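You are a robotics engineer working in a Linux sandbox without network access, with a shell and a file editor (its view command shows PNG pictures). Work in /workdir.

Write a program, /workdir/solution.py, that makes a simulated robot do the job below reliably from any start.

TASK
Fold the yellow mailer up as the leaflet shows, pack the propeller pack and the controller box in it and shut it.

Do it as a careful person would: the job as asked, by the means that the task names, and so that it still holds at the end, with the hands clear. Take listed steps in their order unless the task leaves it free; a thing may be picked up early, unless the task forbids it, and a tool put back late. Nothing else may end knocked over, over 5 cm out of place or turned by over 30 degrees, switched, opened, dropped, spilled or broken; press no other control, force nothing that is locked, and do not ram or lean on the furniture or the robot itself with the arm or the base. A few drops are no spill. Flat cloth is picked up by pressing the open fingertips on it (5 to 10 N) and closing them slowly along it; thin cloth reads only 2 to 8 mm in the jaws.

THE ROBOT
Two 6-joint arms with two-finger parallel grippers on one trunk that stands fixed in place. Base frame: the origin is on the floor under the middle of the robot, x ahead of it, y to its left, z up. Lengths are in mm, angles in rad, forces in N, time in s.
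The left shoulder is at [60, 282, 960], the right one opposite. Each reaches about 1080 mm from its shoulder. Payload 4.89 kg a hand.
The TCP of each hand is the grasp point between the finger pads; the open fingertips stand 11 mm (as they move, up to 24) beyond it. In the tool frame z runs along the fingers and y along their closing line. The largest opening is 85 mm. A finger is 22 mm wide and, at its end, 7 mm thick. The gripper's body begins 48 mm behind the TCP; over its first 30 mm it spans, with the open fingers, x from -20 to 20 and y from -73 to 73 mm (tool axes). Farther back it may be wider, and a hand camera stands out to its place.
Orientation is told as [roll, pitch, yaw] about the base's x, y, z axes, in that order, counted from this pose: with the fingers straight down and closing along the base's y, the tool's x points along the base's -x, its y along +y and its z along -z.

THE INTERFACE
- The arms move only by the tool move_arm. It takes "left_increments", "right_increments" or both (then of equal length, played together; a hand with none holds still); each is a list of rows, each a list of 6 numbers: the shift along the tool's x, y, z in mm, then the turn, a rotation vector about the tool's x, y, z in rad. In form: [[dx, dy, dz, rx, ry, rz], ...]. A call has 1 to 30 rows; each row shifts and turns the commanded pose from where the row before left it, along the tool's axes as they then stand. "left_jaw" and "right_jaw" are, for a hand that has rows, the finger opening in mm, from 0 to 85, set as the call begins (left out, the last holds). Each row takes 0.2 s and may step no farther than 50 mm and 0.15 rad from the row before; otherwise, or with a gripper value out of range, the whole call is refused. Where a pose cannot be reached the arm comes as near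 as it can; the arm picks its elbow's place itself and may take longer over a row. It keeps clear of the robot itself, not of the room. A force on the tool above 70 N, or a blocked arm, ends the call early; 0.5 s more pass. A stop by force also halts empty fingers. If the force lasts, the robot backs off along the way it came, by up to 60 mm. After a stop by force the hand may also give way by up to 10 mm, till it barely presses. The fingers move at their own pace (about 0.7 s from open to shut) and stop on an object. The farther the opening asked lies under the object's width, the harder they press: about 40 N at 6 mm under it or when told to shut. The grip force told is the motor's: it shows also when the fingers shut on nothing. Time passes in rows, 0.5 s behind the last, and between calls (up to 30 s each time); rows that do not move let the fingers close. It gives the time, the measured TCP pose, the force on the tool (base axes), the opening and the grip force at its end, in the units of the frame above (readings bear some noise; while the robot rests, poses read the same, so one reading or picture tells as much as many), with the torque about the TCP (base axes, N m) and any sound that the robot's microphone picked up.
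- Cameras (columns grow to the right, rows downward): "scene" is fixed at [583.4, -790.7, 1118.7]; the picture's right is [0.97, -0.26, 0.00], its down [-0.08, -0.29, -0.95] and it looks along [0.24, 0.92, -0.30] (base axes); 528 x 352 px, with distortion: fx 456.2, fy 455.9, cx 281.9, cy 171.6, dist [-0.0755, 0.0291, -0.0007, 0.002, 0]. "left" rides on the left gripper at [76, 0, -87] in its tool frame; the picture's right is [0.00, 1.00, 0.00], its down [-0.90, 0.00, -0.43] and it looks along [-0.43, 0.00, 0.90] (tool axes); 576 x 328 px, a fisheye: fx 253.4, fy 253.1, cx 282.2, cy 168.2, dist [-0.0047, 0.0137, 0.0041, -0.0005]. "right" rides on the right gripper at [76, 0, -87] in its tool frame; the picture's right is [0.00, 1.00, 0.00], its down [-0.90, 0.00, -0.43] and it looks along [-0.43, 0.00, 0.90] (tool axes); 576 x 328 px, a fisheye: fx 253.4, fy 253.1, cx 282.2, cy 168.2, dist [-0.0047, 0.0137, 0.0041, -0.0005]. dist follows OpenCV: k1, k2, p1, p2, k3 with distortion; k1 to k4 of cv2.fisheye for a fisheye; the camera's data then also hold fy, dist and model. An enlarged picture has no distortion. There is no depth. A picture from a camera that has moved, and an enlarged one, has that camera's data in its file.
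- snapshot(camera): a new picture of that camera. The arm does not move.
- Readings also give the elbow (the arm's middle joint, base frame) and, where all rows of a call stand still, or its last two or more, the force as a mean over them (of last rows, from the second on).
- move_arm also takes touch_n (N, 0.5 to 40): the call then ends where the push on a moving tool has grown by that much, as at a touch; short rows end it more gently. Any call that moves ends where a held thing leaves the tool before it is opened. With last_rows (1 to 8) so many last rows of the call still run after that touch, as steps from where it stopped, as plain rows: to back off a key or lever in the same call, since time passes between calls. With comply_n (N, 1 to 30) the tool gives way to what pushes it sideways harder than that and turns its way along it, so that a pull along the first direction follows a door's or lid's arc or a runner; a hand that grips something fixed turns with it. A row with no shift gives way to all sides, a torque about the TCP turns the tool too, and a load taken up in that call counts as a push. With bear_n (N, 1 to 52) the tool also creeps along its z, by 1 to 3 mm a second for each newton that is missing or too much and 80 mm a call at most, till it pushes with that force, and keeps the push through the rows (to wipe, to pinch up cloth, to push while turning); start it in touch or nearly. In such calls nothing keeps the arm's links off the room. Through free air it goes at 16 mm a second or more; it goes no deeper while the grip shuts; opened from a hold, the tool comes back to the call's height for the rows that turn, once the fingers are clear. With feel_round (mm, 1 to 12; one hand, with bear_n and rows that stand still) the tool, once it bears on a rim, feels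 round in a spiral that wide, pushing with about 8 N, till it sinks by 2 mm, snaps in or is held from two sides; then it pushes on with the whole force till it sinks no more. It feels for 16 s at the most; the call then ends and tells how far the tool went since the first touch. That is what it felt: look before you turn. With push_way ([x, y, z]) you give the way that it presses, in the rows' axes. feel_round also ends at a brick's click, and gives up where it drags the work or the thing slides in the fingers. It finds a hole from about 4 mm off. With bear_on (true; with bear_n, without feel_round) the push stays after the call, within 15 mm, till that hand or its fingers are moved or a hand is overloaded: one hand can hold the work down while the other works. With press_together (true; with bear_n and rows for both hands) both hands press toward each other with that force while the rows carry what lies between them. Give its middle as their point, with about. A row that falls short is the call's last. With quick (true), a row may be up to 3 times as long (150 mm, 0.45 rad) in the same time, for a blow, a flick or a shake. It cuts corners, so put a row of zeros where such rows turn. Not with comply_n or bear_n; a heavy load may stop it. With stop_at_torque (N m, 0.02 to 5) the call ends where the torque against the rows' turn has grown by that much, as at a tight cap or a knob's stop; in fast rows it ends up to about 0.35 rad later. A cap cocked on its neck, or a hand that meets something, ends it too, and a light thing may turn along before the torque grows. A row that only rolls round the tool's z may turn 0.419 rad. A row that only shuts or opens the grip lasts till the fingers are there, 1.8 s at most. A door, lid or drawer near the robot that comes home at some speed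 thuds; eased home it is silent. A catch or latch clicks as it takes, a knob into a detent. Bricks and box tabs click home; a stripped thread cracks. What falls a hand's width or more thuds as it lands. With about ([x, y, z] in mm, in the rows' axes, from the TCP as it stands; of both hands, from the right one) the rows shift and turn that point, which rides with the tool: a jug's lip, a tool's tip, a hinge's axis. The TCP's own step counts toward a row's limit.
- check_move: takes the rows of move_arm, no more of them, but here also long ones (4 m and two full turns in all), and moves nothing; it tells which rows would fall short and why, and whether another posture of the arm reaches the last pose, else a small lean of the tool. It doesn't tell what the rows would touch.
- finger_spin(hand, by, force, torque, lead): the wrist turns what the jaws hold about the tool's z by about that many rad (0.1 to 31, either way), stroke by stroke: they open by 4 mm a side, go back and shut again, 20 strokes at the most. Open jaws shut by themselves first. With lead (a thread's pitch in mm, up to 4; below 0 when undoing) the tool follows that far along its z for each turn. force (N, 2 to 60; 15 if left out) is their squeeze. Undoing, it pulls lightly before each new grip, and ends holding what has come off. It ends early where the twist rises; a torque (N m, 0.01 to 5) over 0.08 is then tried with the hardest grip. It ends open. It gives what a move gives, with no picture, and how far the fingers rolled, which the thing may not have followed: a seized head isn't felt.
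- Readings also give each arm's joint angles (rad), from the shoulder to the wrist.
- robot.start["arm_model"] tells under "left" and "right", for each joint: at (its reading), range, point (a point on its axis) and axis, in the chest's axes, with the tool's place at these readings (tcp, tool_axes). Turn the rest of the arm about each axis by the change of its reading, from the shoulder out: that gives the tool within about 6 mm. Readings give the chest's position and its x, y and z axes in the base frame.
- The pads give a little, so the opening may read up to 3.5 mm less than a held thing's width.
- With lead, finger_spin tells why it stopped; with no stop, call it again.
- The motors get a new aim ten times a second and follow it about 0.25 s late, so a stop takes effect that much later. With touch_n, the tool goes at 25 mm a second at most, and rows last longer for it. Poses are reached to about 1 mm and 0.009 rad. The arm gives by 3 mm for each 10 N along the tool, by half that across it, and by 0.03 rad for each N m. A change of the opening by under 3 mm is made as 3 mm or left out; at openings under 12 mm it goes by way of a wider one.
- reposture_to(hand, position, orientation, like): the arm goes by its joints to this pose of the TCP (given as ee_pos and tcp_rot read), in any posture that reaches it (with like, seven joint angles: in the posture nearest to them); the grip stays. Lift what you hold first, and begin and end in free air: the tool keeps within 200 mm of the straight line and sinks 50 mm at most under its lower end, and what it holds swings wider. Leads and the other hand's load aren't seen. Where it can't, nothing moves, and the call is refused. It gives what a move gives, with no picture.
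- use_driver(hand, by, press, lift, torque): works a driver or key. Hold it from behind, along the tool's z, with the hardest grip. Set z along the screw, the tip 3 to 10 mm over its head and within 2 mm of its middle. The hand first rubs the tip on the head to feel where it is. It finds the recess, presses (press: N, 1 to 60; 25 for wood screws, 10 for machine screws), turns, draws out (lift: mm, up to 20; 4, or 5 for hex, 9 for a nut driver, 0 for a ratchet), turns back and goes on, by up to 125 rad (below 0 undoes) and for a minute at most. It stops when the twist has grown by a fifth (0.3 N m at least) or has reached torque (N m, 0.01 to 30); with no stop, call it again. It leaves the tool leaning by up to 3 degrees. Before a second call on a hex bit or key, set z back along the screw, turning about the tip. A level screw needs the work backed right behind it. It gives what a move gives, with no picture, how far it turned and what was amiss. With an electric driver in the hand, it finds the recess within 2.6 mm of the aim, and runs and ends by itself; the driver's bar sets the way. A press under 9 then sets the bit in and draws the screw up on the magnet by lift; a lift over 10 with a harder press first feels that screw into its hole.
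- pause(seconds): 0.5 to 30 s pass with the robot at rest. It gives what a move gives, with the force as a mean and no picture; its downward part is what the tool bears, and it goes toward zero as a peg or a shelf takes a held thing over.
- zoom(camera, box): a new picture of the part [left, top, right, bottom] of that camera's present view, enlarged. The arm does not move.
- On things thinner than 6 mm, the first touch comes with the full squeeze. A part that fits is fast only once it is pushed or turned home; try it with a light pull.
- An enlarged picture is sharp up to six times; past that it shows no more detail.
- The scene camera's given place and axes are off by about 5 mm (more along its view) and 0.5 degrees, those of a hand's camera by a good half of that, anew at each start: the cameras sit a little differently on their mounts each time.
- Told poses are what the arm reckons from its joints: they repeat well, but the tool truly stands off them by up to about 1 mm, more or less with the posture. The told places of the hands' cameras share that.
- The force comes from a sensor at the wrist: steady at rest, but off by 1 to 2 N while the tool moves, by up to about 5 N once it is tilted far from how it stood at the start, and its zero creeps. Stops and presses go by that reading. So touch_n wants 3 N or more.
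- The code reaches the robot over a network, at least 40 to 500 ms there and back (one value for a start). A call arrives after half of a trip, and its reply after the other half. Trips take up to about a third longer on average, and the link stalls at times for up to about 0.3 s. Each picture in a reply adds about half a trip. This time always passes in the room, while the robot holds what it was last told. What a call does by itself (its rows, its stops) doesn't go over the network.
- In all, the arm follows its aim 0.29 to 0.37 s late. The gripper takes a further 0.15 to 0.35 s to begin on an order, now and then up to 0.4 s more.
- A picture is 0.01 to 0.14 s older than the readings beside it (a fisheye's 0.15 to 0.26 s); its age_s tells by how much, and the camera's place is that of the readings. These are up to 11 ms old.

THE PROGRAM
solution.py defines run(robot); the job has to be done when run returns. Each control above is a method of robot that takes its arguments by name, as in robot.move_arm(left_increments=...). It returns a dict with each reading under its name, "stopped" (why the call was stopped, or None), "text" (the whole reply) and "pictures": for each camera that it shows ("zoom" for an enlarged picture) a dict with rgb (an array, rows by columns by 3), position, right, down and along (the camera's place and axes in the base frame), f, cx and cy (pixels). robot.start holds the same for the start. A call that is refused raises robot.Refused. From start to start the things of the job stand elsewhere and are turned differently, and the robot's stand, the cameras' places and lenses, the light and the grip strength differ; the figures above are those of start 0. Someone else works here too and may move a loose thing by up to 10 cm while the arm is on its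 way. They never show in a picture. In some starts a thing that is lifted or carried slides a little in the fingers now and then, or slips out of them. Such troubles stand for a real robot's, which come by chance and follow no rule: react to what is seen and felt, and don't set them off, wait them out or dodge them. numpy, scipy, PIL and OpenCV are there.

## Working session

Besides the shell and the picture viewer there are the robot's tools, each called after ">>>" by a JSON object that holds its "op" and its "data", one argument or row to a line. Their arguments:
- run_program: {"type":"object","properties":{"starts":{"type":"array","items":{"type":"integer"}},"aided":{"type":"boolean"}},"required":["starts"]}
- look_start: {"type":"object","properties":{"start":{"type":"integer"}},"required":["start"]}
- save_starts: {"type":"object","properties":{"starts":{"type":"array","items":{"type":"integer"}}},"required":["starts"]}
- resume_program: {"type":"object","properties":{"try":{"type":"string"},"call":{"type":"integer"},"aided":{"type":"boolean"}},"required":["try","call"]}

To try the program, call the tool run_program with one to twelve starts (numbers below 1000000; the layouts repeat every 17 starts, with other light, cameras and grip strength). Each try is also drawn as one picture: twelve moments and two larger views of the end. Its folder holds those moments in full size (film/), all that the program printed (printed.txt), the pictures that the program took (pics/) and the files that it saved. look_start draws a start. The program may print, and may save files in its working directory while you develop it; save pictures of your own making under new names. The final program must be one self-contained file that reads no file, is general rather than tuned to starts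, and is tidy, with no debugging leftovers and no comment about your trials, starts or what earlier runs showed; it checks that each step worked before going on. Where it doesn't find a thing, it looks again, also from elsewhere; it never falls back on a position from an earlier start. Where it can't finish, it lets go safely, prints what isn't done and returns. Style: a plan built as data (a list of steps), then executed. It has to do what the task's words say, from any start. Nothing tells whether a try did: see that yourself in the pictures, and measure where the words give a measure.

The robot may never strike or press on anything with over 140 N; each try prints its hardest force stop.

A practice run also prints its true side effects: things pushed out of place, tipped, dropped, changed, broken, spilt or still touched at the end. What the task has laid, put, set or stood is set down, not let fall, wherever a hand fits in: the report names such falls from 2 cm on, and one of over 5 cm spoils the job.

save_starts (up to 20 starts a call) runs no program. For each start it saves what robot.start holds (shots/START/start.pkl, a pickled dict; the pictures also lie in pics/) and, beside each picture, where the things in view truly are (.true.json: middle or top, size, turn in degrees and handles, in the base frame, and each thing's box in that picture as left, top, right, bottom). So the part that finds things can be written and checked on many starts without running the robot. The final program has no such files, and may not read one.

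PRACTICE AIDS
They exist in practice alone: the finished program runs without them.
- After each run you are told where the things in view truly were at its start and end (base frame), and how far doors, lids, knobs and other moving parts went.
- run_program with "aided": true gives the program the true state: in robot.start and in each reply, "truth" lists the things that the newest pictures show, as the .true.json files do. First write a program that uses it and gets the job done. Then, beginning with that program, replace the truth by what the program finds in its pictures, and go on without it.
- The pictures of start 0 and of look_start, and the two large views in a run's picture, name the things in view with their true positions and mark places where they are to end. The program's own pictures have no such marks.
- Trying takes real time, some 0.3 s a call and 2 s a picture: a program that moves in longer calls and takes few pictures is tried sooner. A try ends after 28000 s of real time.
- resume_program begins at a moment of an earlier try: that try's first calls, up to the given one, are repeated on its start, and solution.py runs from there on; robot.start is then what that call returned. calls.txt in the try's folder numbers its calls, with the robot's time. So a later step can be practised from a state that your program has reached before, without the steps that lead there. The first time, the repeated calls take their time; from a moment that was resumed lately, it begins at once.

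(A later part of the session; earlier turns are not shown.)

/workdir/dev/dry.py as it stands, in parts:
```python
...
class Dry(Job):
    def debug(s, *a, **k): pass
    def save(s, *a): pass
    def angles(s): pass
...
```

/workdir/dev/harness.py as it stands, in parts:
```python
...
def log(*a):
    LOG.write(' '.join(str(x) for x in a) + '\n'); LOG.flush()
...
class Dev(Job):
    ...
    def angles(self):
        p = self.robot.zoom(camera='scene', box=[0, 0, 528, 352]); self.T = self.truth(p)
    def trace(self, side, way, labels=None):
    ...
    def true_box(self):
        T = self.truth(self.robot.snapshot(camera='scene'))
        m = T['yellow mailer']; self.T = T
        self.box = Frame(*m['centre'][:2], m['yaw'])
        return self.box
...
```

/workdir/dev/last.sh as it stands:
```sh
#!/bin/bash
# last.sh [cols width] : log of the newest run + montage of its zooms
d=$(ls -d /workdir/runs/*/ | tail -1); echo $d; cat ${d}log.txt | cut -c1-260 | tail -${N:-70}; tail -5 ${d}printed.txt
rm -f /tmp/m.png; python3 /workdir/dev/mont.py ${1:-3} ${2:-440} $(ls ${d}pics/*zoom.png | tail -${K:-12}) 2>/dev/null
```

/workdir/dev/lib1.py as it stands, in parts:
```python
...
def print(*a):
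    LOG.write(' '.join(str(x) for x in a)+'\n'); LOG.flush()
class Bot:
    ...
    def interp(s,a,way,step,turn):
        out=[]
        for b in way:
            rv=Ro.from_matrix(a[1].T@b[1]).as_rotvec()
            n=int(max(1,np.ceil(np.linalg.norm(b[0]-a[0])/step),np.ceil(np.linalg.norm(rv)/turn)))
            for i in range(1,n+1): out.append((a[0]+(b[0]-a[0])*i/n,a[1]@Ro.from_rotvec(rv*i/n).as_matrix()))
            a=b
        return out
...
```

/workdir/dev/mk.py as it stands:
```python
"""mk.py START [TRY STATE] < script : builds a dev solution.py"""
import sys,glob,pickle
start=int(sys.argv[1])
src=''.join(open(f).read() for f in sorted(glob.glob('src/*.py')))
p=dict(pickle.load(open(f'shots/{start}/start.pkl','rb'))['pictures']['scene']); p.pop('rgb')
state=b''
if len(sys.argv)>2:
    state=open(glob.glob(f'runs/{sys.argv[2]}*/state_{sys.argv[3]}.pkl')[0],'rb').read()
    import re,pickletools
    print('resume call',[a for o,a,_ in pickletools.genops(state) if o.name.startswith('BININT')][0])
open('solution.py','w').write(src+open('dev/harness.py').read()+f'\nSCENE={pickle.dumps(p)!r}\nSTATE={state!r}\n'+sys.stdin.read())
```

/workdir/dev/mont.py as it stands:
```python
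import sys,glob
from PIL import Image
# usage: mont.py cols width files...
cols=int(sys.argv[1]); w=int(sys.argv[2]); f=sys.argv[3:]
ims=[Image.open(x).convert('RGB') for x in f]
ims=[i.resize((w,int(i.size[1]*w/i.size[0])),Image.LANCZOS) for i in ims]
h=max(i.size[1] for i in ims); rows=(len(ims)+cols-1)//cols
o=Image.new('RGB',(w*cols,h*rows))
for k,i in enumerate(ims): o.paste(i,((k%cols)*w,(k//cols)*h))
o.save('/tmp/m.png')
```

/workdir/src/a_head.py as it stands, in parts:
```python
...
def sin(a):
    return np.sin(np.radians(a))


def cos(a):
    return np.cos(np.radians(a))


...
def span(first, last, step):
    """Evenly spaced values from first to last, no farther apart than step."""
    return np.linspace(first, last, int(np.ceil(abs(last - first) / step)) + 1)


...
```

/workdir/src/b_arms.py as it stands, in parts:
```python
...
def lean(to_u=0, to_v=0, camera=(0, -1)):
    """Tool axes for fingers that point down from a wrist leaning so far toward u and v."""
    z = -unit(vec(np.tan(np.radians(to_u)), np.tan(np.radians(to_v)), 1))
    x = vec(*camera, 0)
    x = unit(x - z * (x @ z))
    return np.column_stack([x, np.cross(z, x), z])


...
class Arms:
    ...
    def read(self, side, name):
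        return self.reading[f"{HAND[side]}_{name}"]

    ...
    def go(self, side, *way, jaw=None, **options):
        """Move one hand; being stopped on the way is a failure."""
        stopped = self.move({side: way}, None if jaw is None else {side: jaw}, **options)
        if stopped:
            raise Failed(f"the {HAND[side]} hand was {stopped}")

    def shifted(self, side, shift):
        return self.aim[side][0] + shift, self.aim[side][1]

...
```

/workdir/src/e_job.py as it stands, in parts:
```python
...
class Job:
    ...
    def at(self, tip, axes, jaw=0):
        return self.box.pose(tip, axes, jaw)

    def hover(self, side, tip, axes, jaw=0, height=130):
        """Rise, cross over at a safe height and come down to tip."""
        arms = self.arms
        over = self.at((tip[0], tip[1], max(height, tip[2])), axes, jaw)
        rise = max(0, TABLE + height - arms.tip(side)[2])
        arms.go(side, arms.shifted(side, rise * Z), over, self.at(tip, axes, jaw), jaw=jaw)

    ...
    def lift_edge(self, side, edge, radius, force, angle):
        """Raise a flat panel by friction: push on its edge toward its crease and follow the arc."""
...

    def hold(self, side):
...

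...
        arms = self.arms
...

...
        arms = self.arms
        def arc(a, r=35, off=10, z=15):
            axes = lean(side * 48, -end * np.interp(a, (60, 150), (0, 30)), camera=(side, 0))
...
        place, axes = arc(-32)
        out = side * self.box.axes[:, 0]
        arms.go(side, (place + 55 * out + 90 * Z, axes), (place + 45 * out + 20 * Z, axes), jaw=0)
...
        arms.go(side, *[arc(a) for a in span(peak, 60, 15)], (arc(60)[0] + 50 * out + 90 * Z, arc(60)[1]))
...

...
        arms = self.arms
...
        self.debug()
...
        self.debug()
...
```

>>> {"op": "resume_program", "data": {
  "try": "018_start0",
  "call": 32,
  "aided": true
}}

```text
start 0: the program ran to its end; ended at 205 s after 69 calls; force stops 0; side effects: mailer is still touched; picture: runs/019_start0/film.png
truly, at the start (base frame, mm): yellow mailer middle [730.0, -10.0, 752.0], turned -122.0 degrees; propeller pack middle [948.0, 307.0, 758.0], turned 28.0 degrees; yellow mailer inside top [733.0, -12.0, 753.0], turned -122.0 degrees; controller box middle [778.0, -283.0, 759.0], turned 90.0 degrees; yellow mailer right inner wall middle [629.0, -170.0, 752.0], turned to -0.0 degrees (shut 90.0, open 0.0); yellow mailer right wall top middle [647.0, -141.0, 752.0], turned to -0.0 degrees (shut 90.0, open 0.0); yellow mailer right front ear middle [603.0, -57.0, 752.0], turned to -0.0 degrees (shut 90.0, open 0.0); yellow mailer right outer wall middle [666.0, -111.0, 752.0], turned to 0.0 degrees (shut 90.0, open 0.0); yellow mailer left front ear middle [718.0, 125.0, 752.0], turned to -0.0 degrees (shut 90.0, open 0.0); yellow mailer right back ear middle [741.0, -144.0, 752.0], turned to -0.0 degrees (shut 90.0, open 0.0); yellow mailer front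 wall middle [660.0, 34.0, 752.0], turned to -0.0 degrees (shut 90.0, open 0.0); yellow mailer left wall top middle [812.0, 121.0, 752.0], turned to -0.0 degrees (shut 90.0, open 0.0); yellow mailer left inner wall middle [830.0, 150.0, 752.0], turned to -0.0 degrees (shut 90.0, open 0.0); yellow mailer left outer wall middle [794.0, 92.0, 752.0], turned to 0.0 degrees (shut 90.0, open 0.0); yellow mailer right lid wing middle [815.0, -182.0, 752.0], turned to -0.0 degrees (shut 90.0, open 0.0)
truly, at the end (base frame, mm): yellow mailer middle [675.0, 38.0, 751.0], turned -96.0 degrees; propeller pack middle [948.0, 307.0, 758.0], turned 28.0 degrees; yellow mailer inside top [679.0, 37.0, 753.0], turned -96.0 degrees; controller box middle [778.0, -283.0, 759.0], turned 90.0 degrees; yellow mailer front wall middle [621.0, 43.0, 783.0], turned to 85.0 degrees (shut 90.0, open 0.0); yellow mailer back wall middle [733.0, 32.0, 782.0], turned to 76.5 degrees (shut 90.0, open 0.0); yellow mailer left front ear middle [652.0, 125.0, 783.0], turned to 92.2 degrees (shut 90.0, open 0.0); yellow mailer right front ear middle [605.0, -63.0, 781.0], turned to -13.1 degrees (shut 90.0, open 0.0); yellow mailer right outer wall middle [662.0, -82.0, 752.0], turned to 0.0 degrees (shut 90.0, open 0.0); yellow mailer right back ear middle [727.0, -75.0, 780.0], turned to -12.4 degrees (shut 90.0, open 0.0); yellow mailer left back ear middle [720.0, 117.0, 786.0], turned to 93.9 degrees (shut 90.0, open 0.0); yellow mailer lid middle [756.0, 29.0, 860.0], turned to -5.0 degrees (shut 90.0, open 0.0); yellow mailer right wall top middle [659.0, -116.0, 752.0], turned to 0.0 degrees (shut 90.0, open 0.0); yellow mailer left outer wall middle [687.0, 157.0, 752.0], turned to 0.0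 degrees (shut 90.0, open 0.0); yellow mailer right lid wing middle [746.0, -70.0, 860.0], turned to -0.0 degrees (shut 90.0, open 0.0); yellow mailer left wall top middle [691.0, 192.0, 752.0], turned to 0.0 degrees (shut 90.0, open 0.0)
truly, parts that move: yellow mailer right inner wall turns from 90 (shut) to 0 (open) degrees: -0 at the start, -0 to -0 on the way, 0 at the end; yellow mailer right wall top turns from 90 (shut) to 0 (open) degrees: -0 at the start, -0 to -0 on the way, 0 at the end; yellow mailer right front ear turns from 90 (shut) to 0 (open) degrees: -0 at the start, -27.9 to 0.1 on the way, -13.1 at the end; yellow mailer right outer wall turns from 90 (shut) to 0 (open) degrees: 0 at the start, 0 to 0.5 on the way, 0 at the end; yellow mailer left front ear turns from 90 (shut) to 0 (open) degrees: -0 at the start, -27.9 to 157.5 on the way, 92.2 at the end; yellow mailer right back ear turns from 90 (shut) to 0 (open) degrees: -0 at the start, -26.7 to -0 on the way, -12.4 at the end; yellow mailer front wall turns from 90 (shut) to 0 (open) degrees: -0 at the start, -2.8 to 147.1 on the way, 85 at the end; yellow mailer left wall top turns from 90 (shut) to 0 (open) degrees: -0 at the start, -0 to -0 on the way, 0 at the end
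```

```bash
cd /workdir; dev/last.sh 3 440 | grep -v '^  #'
```

```text
/workdir/runs/019_start0/
    TRUTH BW=84 RBE=-12 FW=88 LID=-5 RFE=-13 LFE=-13 LBE=-12 ([670.0, 40.0, 751.0], -93.0, 0)
    trace uvz -32:2,0,-0 -22:3,0,-1 -12:3,0,0 -2:3,1,0 8:3,1,-1 18:2,2,-1 28:3,2,-0 38:2,2,1 48:1,2,-1 58:3,1,-0 68:2,1,-1 78:2,1,-1 88:2,1,-0 98:1,1,-0 108:1,0,0 118:1,0,-0 128:1,0,1 138:2,-1,1 148:1,-1,0 158:1,-0,0 168:1,-2,-0
    TRUTH LBE=161 FW=84 BW=77 LFE=-13 RFE=-13 RBE=-12 LID=-5 ([670.0, 39.0, 751.0], -93.0, 0)
    TRUTH FW=84 BW=76 RFE=-13 RBE=-12 LBE=94 LID=-5 ([670.0, 39.0, 751.0], -93.0, 0)
    trace uvz -32:2,-1,-0 -22:3,-1,-1 -12:4,-1,0 -2:3,-1,-0 8:3,-1,-0 18:2,-2,0 28:3,-2,0 38:2,-2,1 48:2,-2,-0 58:1,-2,-1 68:2,-1,-0 78:2,-0,-1 88:2,-0,0 98:1,-1,-0 108:2,-0,-0 118:2,1,-1 128:2,0,0 138:2,1,-1 148:3,1,-0 158:2,1,0 168:2,2,0
    TRUTH LFE=157 FW=78 LBE=100 BW=76 RFE=-13 RBE=-12 LID=-5 ([670.0, 39.0, 751.0], -93.0, 0)
    TRUTH FW=78 BW=76 RFE=-13 RBE=-12 LFE=92 LBE=94 LID=-5 ([670.0, 39.0, 751.0], -93.0, 0)
    TRUTH FW=86 LFE=92 BW=76 RFE=-13 RBE=-12 LBE=94 LID=-5 ([671.0, 39.0, 751.0], -93.0, 0)
    TRUTH FW=85 BW=76 LFE=92 RFE=-13 RBE=-12 LBE=94 LID=-5 ([671.0, 39.0, 751.0], -93.0, 0)
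    TRUTH FW=86 LFE=92 BW=76 RFE=-13 RBE=-12 LBE=94 LID=-5 ([673.0, 39.0, 751.0], -94.0, 0)
    TRUTH FW=85 BW=76 LFE=92 RFE=-13 RBE=-12 LBE=94 LID=-5 ([673.0, 39.0, 751.0], -94.0, 0)
    TRUTH FW=87 LFE=92 BW=76 RFE=-13 RBE=-12 LBE=94 LID=-5 ([675.0, 38.0, 751.0], -96.0, 0)
    TRUTH FW=85 BW=76 LFE=92 RFE=-13 RBE=-12 LBE=94 LID=-5 ([675.0, 38.0, 751.0], -96.0, 0)
SAVED ears1 at call 101
```

```bash
cd /workdir
python3 - <<'E'
s=open('src/e_job.py').read()
a=s.index('    def hold(self, side):')
s=s[:a]+'''    def hold(self, side):
        """Grip the front wall and bear down on it."""
        arms, axes = self.arms, lean(side * 25, 0, camera=(side, 0))
        self.hover(side, (side * 50, -53, 75), axes, jaw=30, height=100)
        arms.go(side, self.at((side * 32, -52, 34), axes, 30), step=15)
        arms.go(side, jaw=0, rest=4)
        arms.go(side, arms.shifted(side, -5 * Z), step=3, rest=1)

    def let_go(self, side):
        arms = self.arms
        arms.go(side, arms.shifted(side, 5 * Z))
        arms.go(side, jaw=24, rest=3)
        arms.go(side, arms.shifted(side, -60 * arms.aim[side][1][:, 2]))

    def ear(self, side, end, peak=164):
        arms = self.arms
        def arc(a, r=35, off=10, z=15):
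            axes = lean(side * 48, -end * np.interp(a, (60, 150), (0, 30)), camera=(side, 0))
            return self.at((side * (85 + r * cos(a) + off * sin(a)), end * (52.5 - r * sin(a) + off * cos(a)), z), axes)
        place, axes = arc(-32)
        out = side * self.box.axes[:, 0]
        arms.go(side, (place + 55 * out + 90 * Z, axes), (place + 45 * out + 20 * Z, axes), jaw=0)
        arms.go(side, *[arc(a) for a in span(-32, peak, 9)], rest=10)
        self.angles()
        arms.go(side, *[arc(a) for a in span(peak, 60, 15)], (arc(60)[0] + 50 * out + 90 * Z, arc(60)[1]))
        self.angles()

    def side_wall(self, side):
        arms = self.arms
        self.lift_edge(side, (side * 216.5, -25), 61.8, 10, 68)
        self.debug()
        def rise(b):
            axes = lean(side * np.interp(b, (20, 90), (45, 25)), 0)
            return self.at((side * (88.3 + 107 * cos(b + 7)), 0, 1.5 + 107 * sin(b + 7)), axes)
        def roll(a, jaw=0, r=42):
            axes = lean(side * np.interp(a, (115, 150), (25, 5)), 0)
            return self.at((side * (85 + r * cos(a) + 7 * sin(a) + jaw / 2), 0, 64.5 + r * sin(a) - 3 * cos(a)), axes, jaw)
        axes = lean(side * 45, 0)
        arms.go(side, self.at((side * 235, 0, 60), axes), self.at((side * 230, 0, 12), axes), rise(-1))
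        self.debug()
        arms.go(side, *[rise(b) for b in span(0, 90, 6)])
        self.debug()
        arms.go(side, *[roll(a) for a in span(120, 152, 6)])
        self.debug()
        for jaw in (23, 46):
            arms.go(side, roll(152, jaw), jaw=jaw, step=6, rest=2)
        self.debug()
        axes = lean(side * 5, 0)
        arms.go(side, self.at((side * 70, 0, 70), axes, 46), self.at((side * 69, 0, 30), lean(), 46), step=6)
        self.debug()
        for jaw in (34, 22, 12):
            arms.go(side, self.at((side * (91 - jaw / 2), 0, 27), lean(), jaw), jaw=jaw, step=4, rest=2)
        self.debug()
        arms.go(side, jaw=0, rest=6)
        self.debug()
        arms.go(side, jaw=24, rest=3)
        arms.go(side, arms.shifted(side, 80 * Z))
        self.debug()
'''
open('src/e_job.py','w').write(s)
E
cat > /tmp/s.py <<'E'
def script(j):
    j.true_box()
    j.hover(-1, (-230, -40, 140), lean(-20, -20), height=140)
    j.hold(1); j.true_box()
    j.ear(-1, 1); j.ear(-1, -1); j.save('ears1')
    j.let_go(1); j.hover(1, (200, -40, 120), lean(30, 0, camera=(1, 0)), height=100)
    j.true_box(); j.hold(-1); j.true_box()
    j.ear(1, 1); j.ear(1, -1); j.save('ears2')
    j.side_wall(1); j.save('side1')
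E
python3 dev/dry.py < /tmp/s.py; python3 dev/mk.py 0 018 front < /tmp/s.py
python3 - <<'E'
s=open('/workdir/dev/last.sh').read()
print(s)
E
```

```text
edge 600 y 40
 rows 396
edge 650 y 40
 rows 397
resume call 32
#!/bin/bash
# last.sh [cols width] : log of the newest run + montage of its zooms
d=$(ls -d /workdir/runs/*/ | tail -1); echo $d; cat ${d}log.txt | cut -c1-260 | tail -${N:-70}; tail -5 ${d}printed.txt
rm -f /tmp/m.png; python3 /workdir/dev/mont.py ${1:-3} ${2:-440} $(ls ${d}pics/*zoom.png | tail -${K:-12}) 2>/dev/null
```

```bash
cd /workdir; sed -i "s/p = self.robot.zoom(camera='scene', box=\[0, 0, 528, 352\]); self.T/p = self.robot.snapshot(camera='scene'); self.T/" dev/harness.py; python3 dev/mk.py 0 018 front < /tmp/s.py
```

```text
resume call 32
```

>>> {"op": "resume_program", "data": {
  "try": "018_start0",
  "call": 32,
  "aided": true
}}

```text
start 0: the program ran to its end; ended at 254 s after 67 calls; force stops 0; side effects: mailer front is still touched; picture: runs/020_start0/film.png
truly, at the start (base frame, mm): yellow mailer middle [730.0, -10.0, 752.0], turned -122.0 degrees; propeller pack middle [948.0, 307.0, 758.0], turned 28.0 degrees; yellow mailer inside top [733.0, -12.0, 753.0], turned -122.0 degrees; controller box middle [778.0, -283.0, 759.0], turned 90.0 degrees; yellow mailer right inner wall middle [629.0, -170.0, 752.0], turned to -0.0 degrees (shut 90.0, open 0.0); yellow mailer right wall top middle [647.0, -141.0, 752.0], turned to -0.0 degrees (shut 90.0, open 0.0); yellow mailer right front ear middle [603.0, -57.0, 752.0], turned to -0.0 degrees (shut 90.0, open 0.0); yellow mailer right outer wall middle [666.0, -111.0, 752.0], turned to 0.0 degrees (shut 90.0, open 0.0); yellow mailer left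 front ear middle [718.0, 125.0, 752.0], turned to -0.0 degrees (shut 90.0, open 0.0); yellow mailer right back ear middle [741.0, -144.0, 752.0], turned to -0.0 degrees (shut 90.0, open 0.0); yellow mailer front wall middle [660.0, 34.0, 752.0], turned to -0.0 degrees (shut 90.0, open 0.0); yellow mailer left wall top middle [812.0, 121.0, 752.0], turned to -0.0 degrees (shut 90.0, open 0.0); yellow mailer left inner wall middle [830.0, 150.0, 752.0], turned to -0.0 degrees (shut 90.0, open 0.0); yellow mailer left outer wall middle [794.0, 92.0, 752.0], turned to 0.0 degrees (shut 90.0, open 0.0); yellow mailer right lid wing middle [815.0, -182.0, 752.0], turned to -0.0 degrees (shut 90.0, open 0.0)
truly, at the end (base frame, mm): yellow mailer middle [671.0, 38.0, 752.0], turned -93.0 degrees; propeller pack middle [948.0, 307.0, 758.0], turned 28.0 degrees; yellow mailer inside top [675.0, 37.0, 753.0], turned -93.0 degrees; controller box middle [778.0, -283.0, 759.0], turned 90.0 degrees; yellow mailer front wall middle [619.0, 41.0, 783.0], turned to 89.5 degrees (shut 90.0, open 0.0); yellow mailer right inner wall middle [666.0, -63.0, 821.0], turned to 63.4 degrees (shut 90.0, open 0.0); yellow mailer left front ear middle [647.0, 125.0, 782.0], turned to 89.0 degrees (shut 90.0, open 0.0); yellow mailer right lid wing middle [740.0, -66.0, 862.0], turned to -0.0 degrees (shut 90.0, open 0.0); yellow mailer right wall top middle [664.0, -90.0, 804.0], turned to 39.6 degrees (shut 90.0, open 0.0); yellow mailer right back ear middle [701.0, -50.0, 785.0], turned to 87.0 degrees (shut 90.0, open 0.0); yellow mailer right front ear middle [637.0, -46.0, 782.0], turned to 89.4 degrees (shut 90.0, open 0.0); yellow mailer right outer wall middle [665.0, -70.0,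 776.0], turned to 50.7 degrees (shut 90.0, open 0.0); yellow mailer left back ear middle [710.0, 121.0, 785.0], turned to 89.7 degrees (shut 90.0, open 0.0); yellow mailer left outer wall middle [678.0, 158.0, 752.0], turned to 0.2 degrees (shut 90.0, open 0.0); yellow mailer lid middle [746.0, 34.0, 862.0], turned to -5.2 degrees (shut 90.0, open 0.0); yellow mailer back wall middle [728.0, 35.0, 783.0], turned to 80.4 degrees (shut 90.0, open 0.0)
truly, parts that move: yellow mailer right inner wall turns from 90 (shut) to 0 (open) degrees: -0 at the start, -0 to 106.3 on the way, 63.4 at the end; yellow mailer right wall top turns from 90 (shut) to 0 (open) degrees: -0 at the start, -0 to 73.1 on the way, 39.6 at the end; yellow mailer right front ear turns from 90 (shut) to 0 (open) degrees: -0 at the start, -13.7 to 158.5 on the way, 89.4 at the end; yellow mailer right outer wall turns from 90 (shut) to 0 (open) degrees: 0 at the start, 0 to 89.7 on the way, 50.7 at the end; yellow mailer left front ear turns from 90 (shut) to 0 (open) degrees: -0 at the start, -13.7 to 154.6 on the way, 89 at the end; yellow mailer right back ear turns from 90 (shut) to 0 (open) degrees: -0 at the start, -12.4 to 155.4 on the way, 87 at the end; yellow mailer front wall turns from 90 (shut) to 0 (open) degrees: -0 at the start, -0 to 90 on the way, 89.5 at the end; yellow mailer left wall top turns from 90 (shut) to 0 (open) degrees: -0 at the start, -0 to -0 on the way, 0 at the end
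```

```bash
cd /workdir; N=100 dev/last.sh 3 440
```

```text
/workdir/runs/020_start0/
    TRUTH BW=84 RBE=-12 FW=88 LID=-5 RFE=-13 LFE=-13 LBE=-12 ([670.0, 40.0, 751.0], -93.0, 0)
  #34 101.0 L FL [-0.7, -1.5, 0.0] w0.0 FR [0.2, -0.6, 22.2] w0.0
  #35 105.3 R FL [-1.0, -1.3, -0.2] w0.0 FR [0.4, 0.8, 0.4] w29.9
  #36 107.0 R FL [-0.9, -1.2, -0.2] w0.0 FR [0.9, 0.2, 0.4] w29.9
  #37 109.5 R FL [-0.9, -1.4, -0.2] w0.0 FR [1.3, -0.4, 0.3] w2.7
  #38 111.1 R FL [-0.9, -1.3, 0.1] w0.0 FR [0.2, 1.6, 9.1] w2.7
    TRUTH FW=90 RFE=-13 BW=83 RBE=-12 LID=-5 LFE=-13 ([671.0, 39.0, 752.0], -93.0, 0)
  #40 116.5 L FL [-0.5, -2.8, -0.3] w0.0 FR [1.6, 1.5, 8.8] w2.7
  #41 123.6 L FL [-0.9, -1.7, 1.2] w0.0 FR [0.1, -0.2, 9.7] w2.7
  #42 125.4 L FL [-0.7, -1.6, 1.4] w0.0 FR [-0.1, -0.3, 9.5] w2.7
    TRUTH LBE=156 FW=90 RFE=-13 BW=79 LFE=-14 LID=-5 RBE=-12 ([671.0, 38.0, 751.0], -93.0, 0)
  #44 129.2 L FL [-0.8, -3.2, -1.6] w0.0 FR [-0.2, -1.9, 7.9] w2.7
    TRUTH FW=90 RFE=-13 BW=78 LBE=90 RBE=-12 LFE=-13 ([671.0, 38.0, 752.0], -93.0, 0)
  #46 131.9 L FL [0.8, -3.1, 0.1] w0.0 FR [-0.3, 1.5, 8.7] w2.7
  #47 139.0 L FL [2.1, -1.8, 0.0] w0.0 FR [-1.2, -2.1, 10.1] w2.7
  #48 140.8 L FL [1.7, -1.3, -0.1] w0.0 FR [-0.5, -1.5, 7.0] w2.7
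    TRUTH LFE=155 FW=90 LBE=101 RFE=-13 BW=78 RBE=-12 ([670.0, 38.0, 752.0], -93.0, 0)
  #50 144.7 L FL [0.4, -2.8, 0.1] w0.0 FR [0.5, -0.5, 4.8] w2.7
    TRUTH FW=90 RFE=-13 BW=78 LFE=89 RBE=-12 LBE=90 ([670.0, 38.0, 752.0], -93.0, 0)
SAVED ears1 at call 51
  #52 146.6 R FL [0.5, -3.1, 0.2] w0.0 FR [0.8, 0.3, 0.1] w2.7
  #53 148.8 R FL [0.6, -3.0, 0.1] w0.0 FR [0.9, 0.7, -0.3] w24.0
  #54 150.3 R FL [0.7, -3.1, 0.4] w0.0 FR [0.9, 0.3, -0.3] w24.0
  #55 152.5 R FL [0.7, -3.2, 0.2] w0.0 FR [0.8, 0.8, 0.0] w0.0
    TRUTH LFE=89 LBE=90 RFE=-13 RBE=-12 ([670.0, 37.0, 751.0], -93.0, 0)
  #57 155.7 L FL [0.4, -2.2, 0.0] w29.9 FR [0.7, -0.1, -0.2] w0.0
  #58 157.4 L FL [-0.9, -1.3, 0.2] w29.9 FR [0.5, 0.3, 0.1] w0.0
  #59 160.0 L FL [-0.6, -1.4, 0.3] w2.7 FR [0.5, 0.3, 0.0] w0.0
  #60 161.7 L FL [-2.2, -3.7, 11.8] w2.7 FR [0.4, 0.3, 0.1] w0.0
    TRUTH FW=90 LFE=89 LBE=90 BW=77 LID=-5 RFE=-13 ([671.0, 38.0, 752.0], -93.0, 0)
  #62 164.5 R FL [-0.8, -2.7, 11.4] w2.7 FR [0.9, 0.4, 0.3] w0.0
  #63 171.6 R FL [-2.5, 0.7, 11.1] w3.2 FR [0.5, -1.2, 0.3] w0.0
  #64 173.4 R FL [-2.6, 0.8, 11.0] w3.2 FR [0.4, -1.3, 0.5] w0.0
    TRUTH RBE=155 FW=90 LFE=89 BW=79 RFE=-14 LBE=90 LID=-5 ([670.0, 39.0, 751.0], -93.0, 0)
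  #66 177.2 R FL [-2.5, 0.5, 11.0] w3.2 FR [0.5, 1.0, -1.0] w0.0
    TRUTH FW=90 LFE=89 LBE=90 BW=79 RBE=90 RFE=-13 ([670.0, 39.0, 752.0], -93.0, 0)
  #68 179.8 R FL [-2.7, 1.0, 11.2] w3.2 FR [1.1, -0.6, 0.1] w0.0
  #69 186.8 R FL [-2.1, 0.6, 10.9] w3.2 FR [2.2, -0.3, -0.3] w0.0
  #70 188.7 R FL [-2.3, 0.6, 10.8] w3.2 FR [2.4, -0.4, -0.3] w0.0
    TRUTH RFE=158 FW=90 LFE=89 RBE=101 LBE=90 BW=79 ([671.0, 39.0, 752.0], -93.0, 0)
  #72 192.5 R FL [-1.9, 0.6, 10.9] w3.2 FR [1.5, 0.4, -0.6] w0.0
    TRUTH FW=90 LFE=89 LBE=90 BW=79 RFE=91 RBE=90 ([671.0, 39.0, 752.0], -93.0, 0)
SAVED ears2 at call 73
  #74 197.8 R FL [-2.2, 0.1, 11.1] w3.2 FR [0.4, 0.5, -0.1] w0.0
  #75 199.6 R FL [-1.6, 0.1, 10.7] w3.2 FR [-1.7, 0.2, 5.6] w0.0
  #76 201.9 R FL [-2.0, 1.3, 10.8] w3.2 FR [-0.3, -7.5, 0.6] w0.0
   lift -0.24393001826881572 3.2600131299605026
  #77 207.2 R FL [-1.2, 3.6, 10.2] w3.2 FR [-2.4, -5.0, 9.4] w0.0
  #78 208.4 R FL [-1.7, 2.0, 10.8] w3.2 FR [0.0, 1.2, 0.0] w0.0
    TRUTH FW=90 LFE=89 RIW=30 LBE=90 BW=79 RFE=91 LID=-5 ([671.0, 40.0, 751.0], -93.0, 0)
    tips [array([-32.6, -51.5,  33.4]), array([217. , -23.9,  58.4])]
  #80 211.9 R FL [-1.6, 2.1, 10.7] w2.7 FR [1.4, -0.2, -0.6] w0.0
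    TRUTH RIW=34 FW=90 LFE=89 RWT=2 ROW=2 LBE=90 BW=79 RFE=91 RBE=90 LID=-5 ([671.0, 39.0, 752.0], -93.0, 0)
    tips [array([-32.2, -51.5,  33.3]), array([194.4,   1. ,  12.6])]
  #82 216.7 R FL [-1.1, 1.5, 10.7] w2.7 FR [0.5, -0.7, 0.1] w0.0
    TRUTH RIW=54 FW=90 LFE=89 RWT=9 ROW=70 LBE=90 RBE=90 RFE=91 LID=-5 BW=79 ([671.0, 39.0, 751.0], -93.0, 0)
    tips [array([-32.1, -51.6,  33.7]), array([ 75.4,   1.2, 108.1])]
  #84 220.7 R FL [-1.1, 1.2, 10.6] w2.7 FR [0.0, 0.4, 1.9] w0.0
    TRUTH RIW=73 FW=90 LFE=89 RWT=12 ROW=78 RBE=89 RFE=91 LID=-5 LBE=90 BW=79 ([671.0, 39.0, 751.0], -93.0, 0)
    tips [array([-32.1, -51.6,  33.7]), array([51.2,  1.2, 87. ])]
  #86 223.3 R FL [-1.3, 1.1, 10.7] w2.7 FR [0.7, 0.9, 0.9] w22.8
  #87 225.1 R FL [-1.3, 1.0, 10.6] w2.7 FR [-0.6, 0.4, 1.1] w46.1
    TRUTH RIW=73 FW=90 RWT=9 LFE=89 ROW=80 RBE=89 RFE=91 LBE=90 LID=-5 BW=79 ([671.0, 39.0, 751.0], -93.0, 0)
    tips [array([-32. , -51.6,  33.7]), array([74.,  1., 87.])]
  #89 229.5 R FL [-0.4, 4.2, 10.0] w3.2 FR [1.4, 0.3, 5.7] w50.3
    TRUTH RIW=71 RWT=72 ROW=90 RFE=91 RBE=92 FW=90 LFE=89 BW=79 LBE=90 LID=-5 ([672.0, 41.0, 751.0], -93.0, 0)
    tips [array([-33.2, -51.3,  33.3]), array([68.6,  1.6, 32.4])]
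  #91 231.9 R FL [-0.2, 3.8, 9.9] w3.2 FR [-0.6, 1.8, 6.9] w38.1
  #92 233.8 R FL [0.3, -2.6, 10.5] w2.7 FR [-0.7, 6.3, 3.7] w35.2
  #93 235.6 R FL [0.4, -3.5, 10.3] w2.7 FR [-1.1, 8.8, 6.4] w35.2
    TRUTH RWT=70 RIW=102 ROW=89 RFE=89 RBE=89 FW=90 LFE=89 LBE=90 BW=80 LID=-5 ([671.0, 38.0, 751.0], -93.0, 0)
    tips [array([-30.7, -51.4,  33.7]), array([81.9,  1.1, 29. ])]
  #95 243.5 R FL [0.5, -3.5, 10.2] w2.7 FR [-1.3, 8.3, 6.6] w35.2
    TRUTH RWT=70 RIW=105 ROW=90 RFE=89 RBE=90 FW=90 LFE=89 LBE=90 BW=80 LID=-5 ([671.0, 38.0, 751.0], -93.0, 0)
    tips [array([-30.4, -51.6,  33.5]), array([82.2,  1.2, 29.3])]
  #97 251.2 R FL [0.2, -3.6, 10.5] w2.7 FR [-0.3, 3.4, 0.3] w35.2
  #98 253.2 R FL [-0.9, -0.3, 1.3] w2.7 FR [-0.6, -0.2, -0.2] w35.2 stopped in row 2 (right hand): the held thing left the tool; the commanded pose is now the measured one
FAILED the right hand was stopped in row 2 (right hand): the held thing left the tool; the commanded pose is now the measured one
    TRUTH FW=90 RIW=63 LFE=89 RWT=40 RBE=87 RFE=89 ROW=51 LBE=90 LID=-5 BW=80 ([671.0, 38.0, 752.0], -93.0, 0)
    tips [array([-30.8, -51.6,  33.3]), array([85.3,  1.4, 98.4])]
```

View /tmp/m.png

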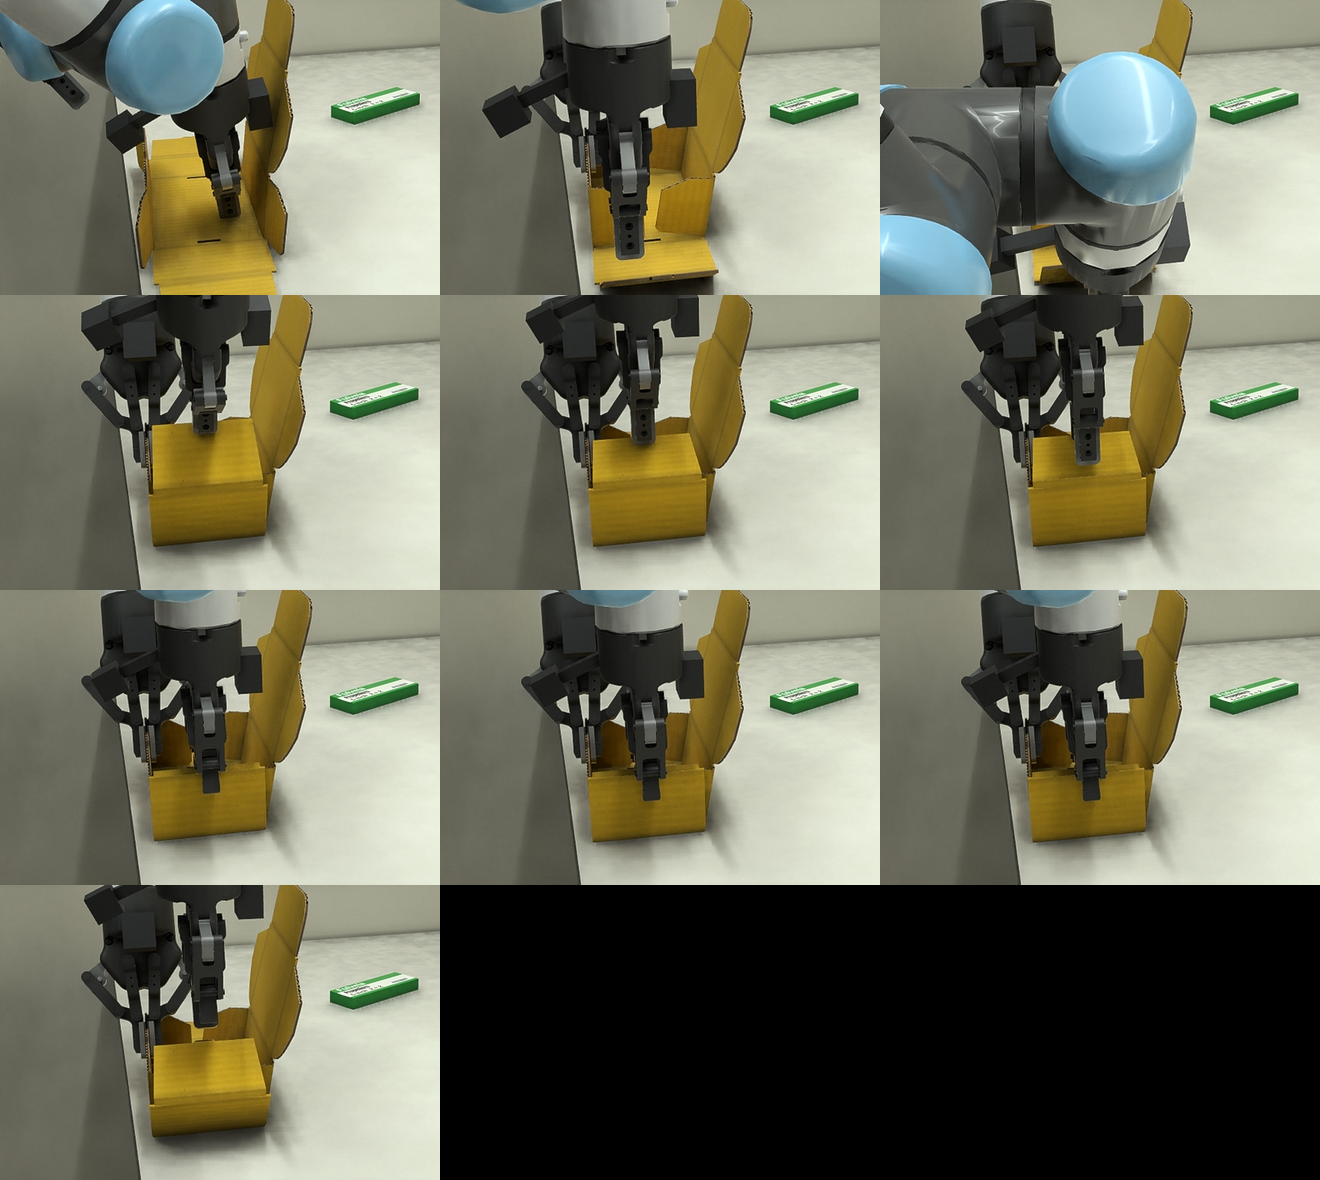

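```bash
cd /workdir
python3 - <<'E'
s=open('src/e_job.py').read()
s=s.replace('''        self.angles()
        arms.go(side, *[arc(a) for a in span(peak''','''        arms.go(side, *[arc(a) for a in span(peak''').replace('''90 * Z, arc(60)[1]))
        self.angles()''','''90 * Z, arc(60)[1]))''')
a=s.index('    def side_wall(self, side):')
t=s[a:]
t=t[:t.index("        axes = lean(side * 5, 0)\n")].replace("        self.debug()\n","")
s=s[:a]+t
open('src/e_job.py','w').write(s)
E
cat > /tmp/s.py <<'E'
def script(j):
    arms=j.arms; side=1
    j.side_wall(1); j.save('rolled')
    arms.go(side, j.at((side * 70, 0, 70), lean(side*5,0), 46), j.at((side * 70, 0, 38), lean(), 46), step=6)
    j.angles()
    for jaw,z in ((34,40),(24,43),(16,45),(12,45)):
        arms.go(side, j.at((side * (90.5 - jaw / 2), 0, z), lean(), jaw), jaw=jaw, step=4, rest=2)
        j.angles()
    arms.go(side, jaw=0, rest=6)
    j.debug()
    for k in range(3):
        arms.go(side, arms.shifted(side,-4*Z), step=2, rest=2); j.angles()
    j.debug()
    arms.go(side, jaw=24, rest=4); j.angles()
    arms.go(side, arms.shifted(side, 80 * Z))
    j.debug()
E
python3 dev/mk.py 0 020 ears2 < /tmp/s.py
```

```text
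resume call 73
```

>>> {"op": "resume_program", "data": {
  "try": "020_start0",
  "call": 73,
  "aided": true
}}

```text
start 0: the program ran to its end; ended at 250 s after 31 calls; force stops 0; side effects: mailer front is still touched; mailer right inner is still touched; mailer right roll is still touched; picture: runs/021_start0/film.png
truly, at the start (base frame, mm): yellow mailer middle [730.0, -10.0, 752.0], turned -122.0 degrees; propeller pack middle [948.0, 307.0, 758.0], turned 28.0 degrees; yellow mailer inside top [733.0, -12.0, 753.0], turned -122.0 degrees; controller box middle [778.0, -283.0, 759.0], turned 90.0 degrees; yellow mailer right inner wall middle [629.0, -170.0, 752.0], turned to -0.0 degrees (shut 90.0, open 0.0); yellow mailer right wall top middle [647.0, -141.0, 752.0], turned to -0.0 degrees (shut 90.0, open 0.0); yellow mailer right front ear middle [603.0, -57.0, 752.0], turned to -0.0 degrees (shut 90.0, open 0.0); yellow mailer right outer wall middle [666.0, -111.0, 752.0], turned to 0.0 degrees (shut 90.0, open 0.0); yellow mailer left front ear middle [718.0, 125.0, 752.0], turned to -0.0 degrees (shut 90.0, open 0.0); yellow mailer right back ear middle [741.0, -144.0, 752.0], turned to -0.0 degrees (shut 90.0, open 0.0); yellow mailer front wall middle [660.0, 34.0, 752.0], turned to -0.0 degrees (shut 90.0, open 0.0); yellow mailer left wall top middle [812.0, 121.0, 752.0], turned to -0.0 degrees (shut 90.0, open 0.0); yellow mailer left inner wall middle [830.0, 150.0, 752.0], turned to -0.0 degrees (shut 90.0, open 0.0); yellow mailer left outer wall middle [794.0, 92.0, 752.0], turned to 0.0 degrees (shut 90.0, open 0.0); yellow mailer right lid wing middle [815.0, -182.0, 752.0], turned to -0.0 degrees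 (shut 90.0, open 0.0)
truly, at the end (base frame, mm): yellow mailer middle [671.0, 37.0, 752.0], turned -93.0 degrees; propeller pack middle [948.0, 307.0, 758.0], turned 28.0 degrees; yellow mailer inside top [675.0, 37.0, 753.0], turned -93.0 degrees; controller box middle [778.0, -283.0, 759.0], turned 90.0 degrees; yellow mailer right wall top middle [666.0, -49.0, 816.0], turned to 73.1 degrees (shut 90.0, open 0.0); yellow mailer right inner wall middle [667.0, -30.0, 791.0], turned to 76.7 degrees (shut 90.0, open 0.0); yellow mailer right outer wall middle [666.0, -52.0, 783.0], turned to 88.3 degrees (shut 90.0, open 0.0); yellow mailer front wall middle [619.0, 40.0, 783.0], turned to 89.5 degrees (shut 90.0, open 0.0); yellow mailer right back ear middle [700.0, -50.0, 785.0], turned to 89.0 degrees (shut 90.0, open 0.0); yellow mailer right front ear middle [637.0, -45.0, 782.0], turned to 91.1 degrees (shut 90.0, open 0.0); yellow mailer left front ear middle [647.0, 124.0, 782.0], turned to 89.0 degrees (shut 90.0, open 0.0); yellow mailer right lid wing middle [740.0, -67.0, 862.0], turned to -0.0 degrees (shut 90.0, open 0.0); yellow mailer left back ear middle [710.0, 120.0, 785.0], turned to 89.7 degrees (shut 90.0, open 0.0); yellow mailer back wall middle [728.0, 34.0, 783.0], turned to 80.2 degrees (shut 90.0, open 0.0); yellow mailer left outer wall middle [678.0, 157.0, 752.0], turned to 0.0 degrees (shut 90.0, open 0.0); yellow mailer lid middle [746.0, 33.0, 862.0], turned to -5.1 degrees (shut 90.0, open 0.0)
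truly, parts that move: yellow mailer right inner wall turns from 90 (shut) to 0 (open) degrees: -0 at the start, -0 to 86.9 on the way, 76.7 at the end; yellow mailer right wall top turns from 90 (shut) to 0 (open) degrees: -0 at the start, -0 to 77.3 on the way, 73.1 at the end; yellow mailer right front ear turns from 90 (shut) to 0 (open) degrees: -0 at the start, -13.7 to 158.5 on the way, 91.1 at the end; yellow mailer right outer wall turns from 90 (shut) to 0 (open) degrees: 0 at the start, 0 to 90.9 on the way, 88.3 at the end; yellow mailer left front ear turns from 90 (shut) to 0 (open) degrees: -0 at the start, -13.7 to 154.6 on the way, 89 at the end; yellow mailer right back ear turns from 90 (shut) to 0 (open) degrees: -0 at the start, -12.4 to 155.4 on the way, 89 at the end; yellow mailer front wall turns from 90 (shut) to 0 (open) degrees: -0 at the start, -0 to 90 on the way, 89.5 at the end; yellow mailer left wall top turns from 90 (shut) to 0 (open) degrees: -0 at the start, -0 to -0 on the way, 0 at the end
```

```bash
cd /workdir; N=32 K=3 dev/last.sh 3 440
```

```text
/workdir/runs/021_start0/
  #78 208.4 R FL [-1.5, 1.6, 10.6] w3.2 FR [-0.3, 1.0, -0.3] w0.0
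  #79 211.3 R FL [-1.3, 0.6, 10.7] w2.7 FR [0.9, -0.2, 0.2] w0.0
  #80 215.6 R FL [-1.2, 1.7, 10.9] w2.7 FR [0.3, -0.5, -0.4] w0.0
  #81 218.0 R FL [-1.3, 1.1, 10.6] w2.7 FR [0.7, 0.2, 1.5] w0.0
  #82 219.9 R FL [-1.2, 1.2, 10.4] w2.7 FR [-0.3, 0.5, 0.6] w22.8
  #83 221.8 R FL [-1.1, 0.9, 10.4] w2.7 FR [0.9, 0.7, 1.4] w46.1
SAVED rolled at call 83
  #84 225.7 R FL [-1.0, 6.0, 10.7] w3.2 FR [0.5, -7.4, 8.2] w48.8
    TRUTH RWT=70 RIW=67 ROW=91 RFE=102 RBE=95 FW=90 LFE=89 BW=79 LBE=90 LID=-5 ([672.0, 41.0, 751.0], -92.0, 0)
  #86 228.1 R FL [-0.6, -1.0, 10.5] w2.7 FR [-0.9, 4.3, 5.5] w36.4
    TRUTH RWT=71 RIW=68 ROW=88 RFE=91 FW=90 RBE=89 LFE=89 BW=79 LBE=90 LID=-5 ([671.0, 39.0, 751.0], -93.0, 0)
  #88 230.6 R FL [-0.7, -3.2, 10.9] w2.7 FR [0.0, 6.5, 1.6] w30.8
    TRUTH RWT=70 RIW=78 ROW=88 FW=90 RFE=91 RBE=89 LFE=89 LBE=90 BW=79 LID=-5 ([671.0, 38.0, 751.0], -93.0, 0)
  #90 233.1 R FL [-0.6, -4.0, 10.8] w2.7 FR [0.4, 6.6, 1.4] w30.8
    TRUTH RWT=69 RIW=82 ROW=88 FW=90 RFE=91 RBE=89 LFE=89 LBE=90 BW=79 LID=-5 ([671.0, 38.0, 751.0], -93.0, 0)
  #92 235.3 R FL [-0.6, -3.9, 11.0] w2.7 FR [-0.7, 6.0, 2.4] w30.8
    TRUTH RWT=68 RIW=87 ROW=88 FW=90 RBE=89 RFE=91 LFE=89 LBE=90 BW=79 LID=-5 ([671.0, 38.0, 751.0], -93.0, 0)
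  #94 238.3 R FL [-0.6, -4.0, 11.0] w2.7 FR [-0.4, 5.8, 2.1] w30.8
    TRUTH RWT=68 RIW=87 ROW=88 FW=90 RBE=89 RFE=91 LFE=89 LBE=90 BW=80 LID=-5 ([671.0, 37.0, 751.0], -93.0, 0)
    tips [array([-30.5, -51.1,  33.6]), array([82.6,  0.7, 47. ])]
  #96 240.8 R FL [0.0, -4.2, 10.7] w2.7 FR [-2.8, 5.6, 10.4] w30.8
    TRUTH RWT=70 RIW=85 ROW=88 FW=90 RBE=89 RFE=91 LFE=89 LBE=90 BW=80 LID=-5 ([671.0, 37.0, 751.0], -93.0, 0)
  #98 243.2 R FL [0.3, -4.6, 10.2] w2.7 FR [-5.4, 4.9, 18.2] w30.8
    TRUTH RWT=75 RIW=80 ROW=88 FW=89 RBE=89 RFE=91 LFE=89 LBE=90 BW=80 LID=-5 ([671.0, 37.0, 751.0], -93.0, 0)
  #100 245.6 R FL [0.6, -4.5, 9.7] w2.7 FR [-7.6, 3.6, 24.9] w30.8
    TRUTH RWT=77 RIW=78 ROW=88 FW=89 RBE=89 RFE=91 LFE=89 LBE=90 BW=80 LID=-5 ([671.0, 37.0, 751.0], -93.0, 0)
    TRUTH RWT=77 RIW=77 ROW=88 FW=89 RBE=89 RFE=91 LFE=89 LBE=90 BW=80 LID=-5 ([671.0, 37.0, 751.0], -93.0, 0)
    tips [array([-30.5, -51.3,  33.6]), array([82. ,  1.2, 46. ])]
  #103 248.9 R FL [-0.4, -2.8, 1.2] w2.7 FR [0.1, 1.7, 1.4] w30.4 stopped in row 1 (right hand): the held thing left the tool; the commanded pose is now the measured one
FAILED the right hand was stopped in row 1 (right hand): the held thing left the tool; the commanded pose is now the measured one
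    TRUTH RWT=74 RIW=77 ROW=88 FW=90 RBE=89 RFE=91 LFE=89 LBE=90 BW=80 LID=-5 ([671.0, 37.0, 751.0], -93.0, 0)
    tips [array([-30.5, -51.1,  33.6]), array([81. ,  1.2, 46.7])]
```

```bash
cd /workdir; cat > /tmp/s.py <<'E'
def script(j):
    arms=j.arms; side=1
    arms.go(side, j.at((side * 72, 0, 70), lean(side*5,0), 46), j.at((side * 72, 0, 42), lean(), 46), step=6)
    j.angles()
    arms.go(side, j.at((side * 85, 0, 38), lean(), 46), step=4)
    j.angles()
    arms.go(side, jaw=0, rest=8)
    j.debug()
    log('grip', arms.read(side,'gripper_force'))
    for k in range(2):
        w=arms.read(side,'grip_width')
        if w<13: break
        arms.go(side, jaw=w+10, rest=3); j.angles()
        arms.go(side, jaw=0, rest=6); j.angles()
    for k in range(2):
        arms.go(side, arms.shifted(side,-5*Z), step=2, rest=2); j.angles()
    j.debug()
    arms.go(side, arms.shifted(side,10*Z))
    arms.go(side, jaw=50, rest=4); j.angles()
    arms.go(side, arms.shifted(side, 80 * Z))
    j.debug()
E
python3 dev/mk.py 0 021 rolled < /tmp/s.py
```

```text
resume call 83
```

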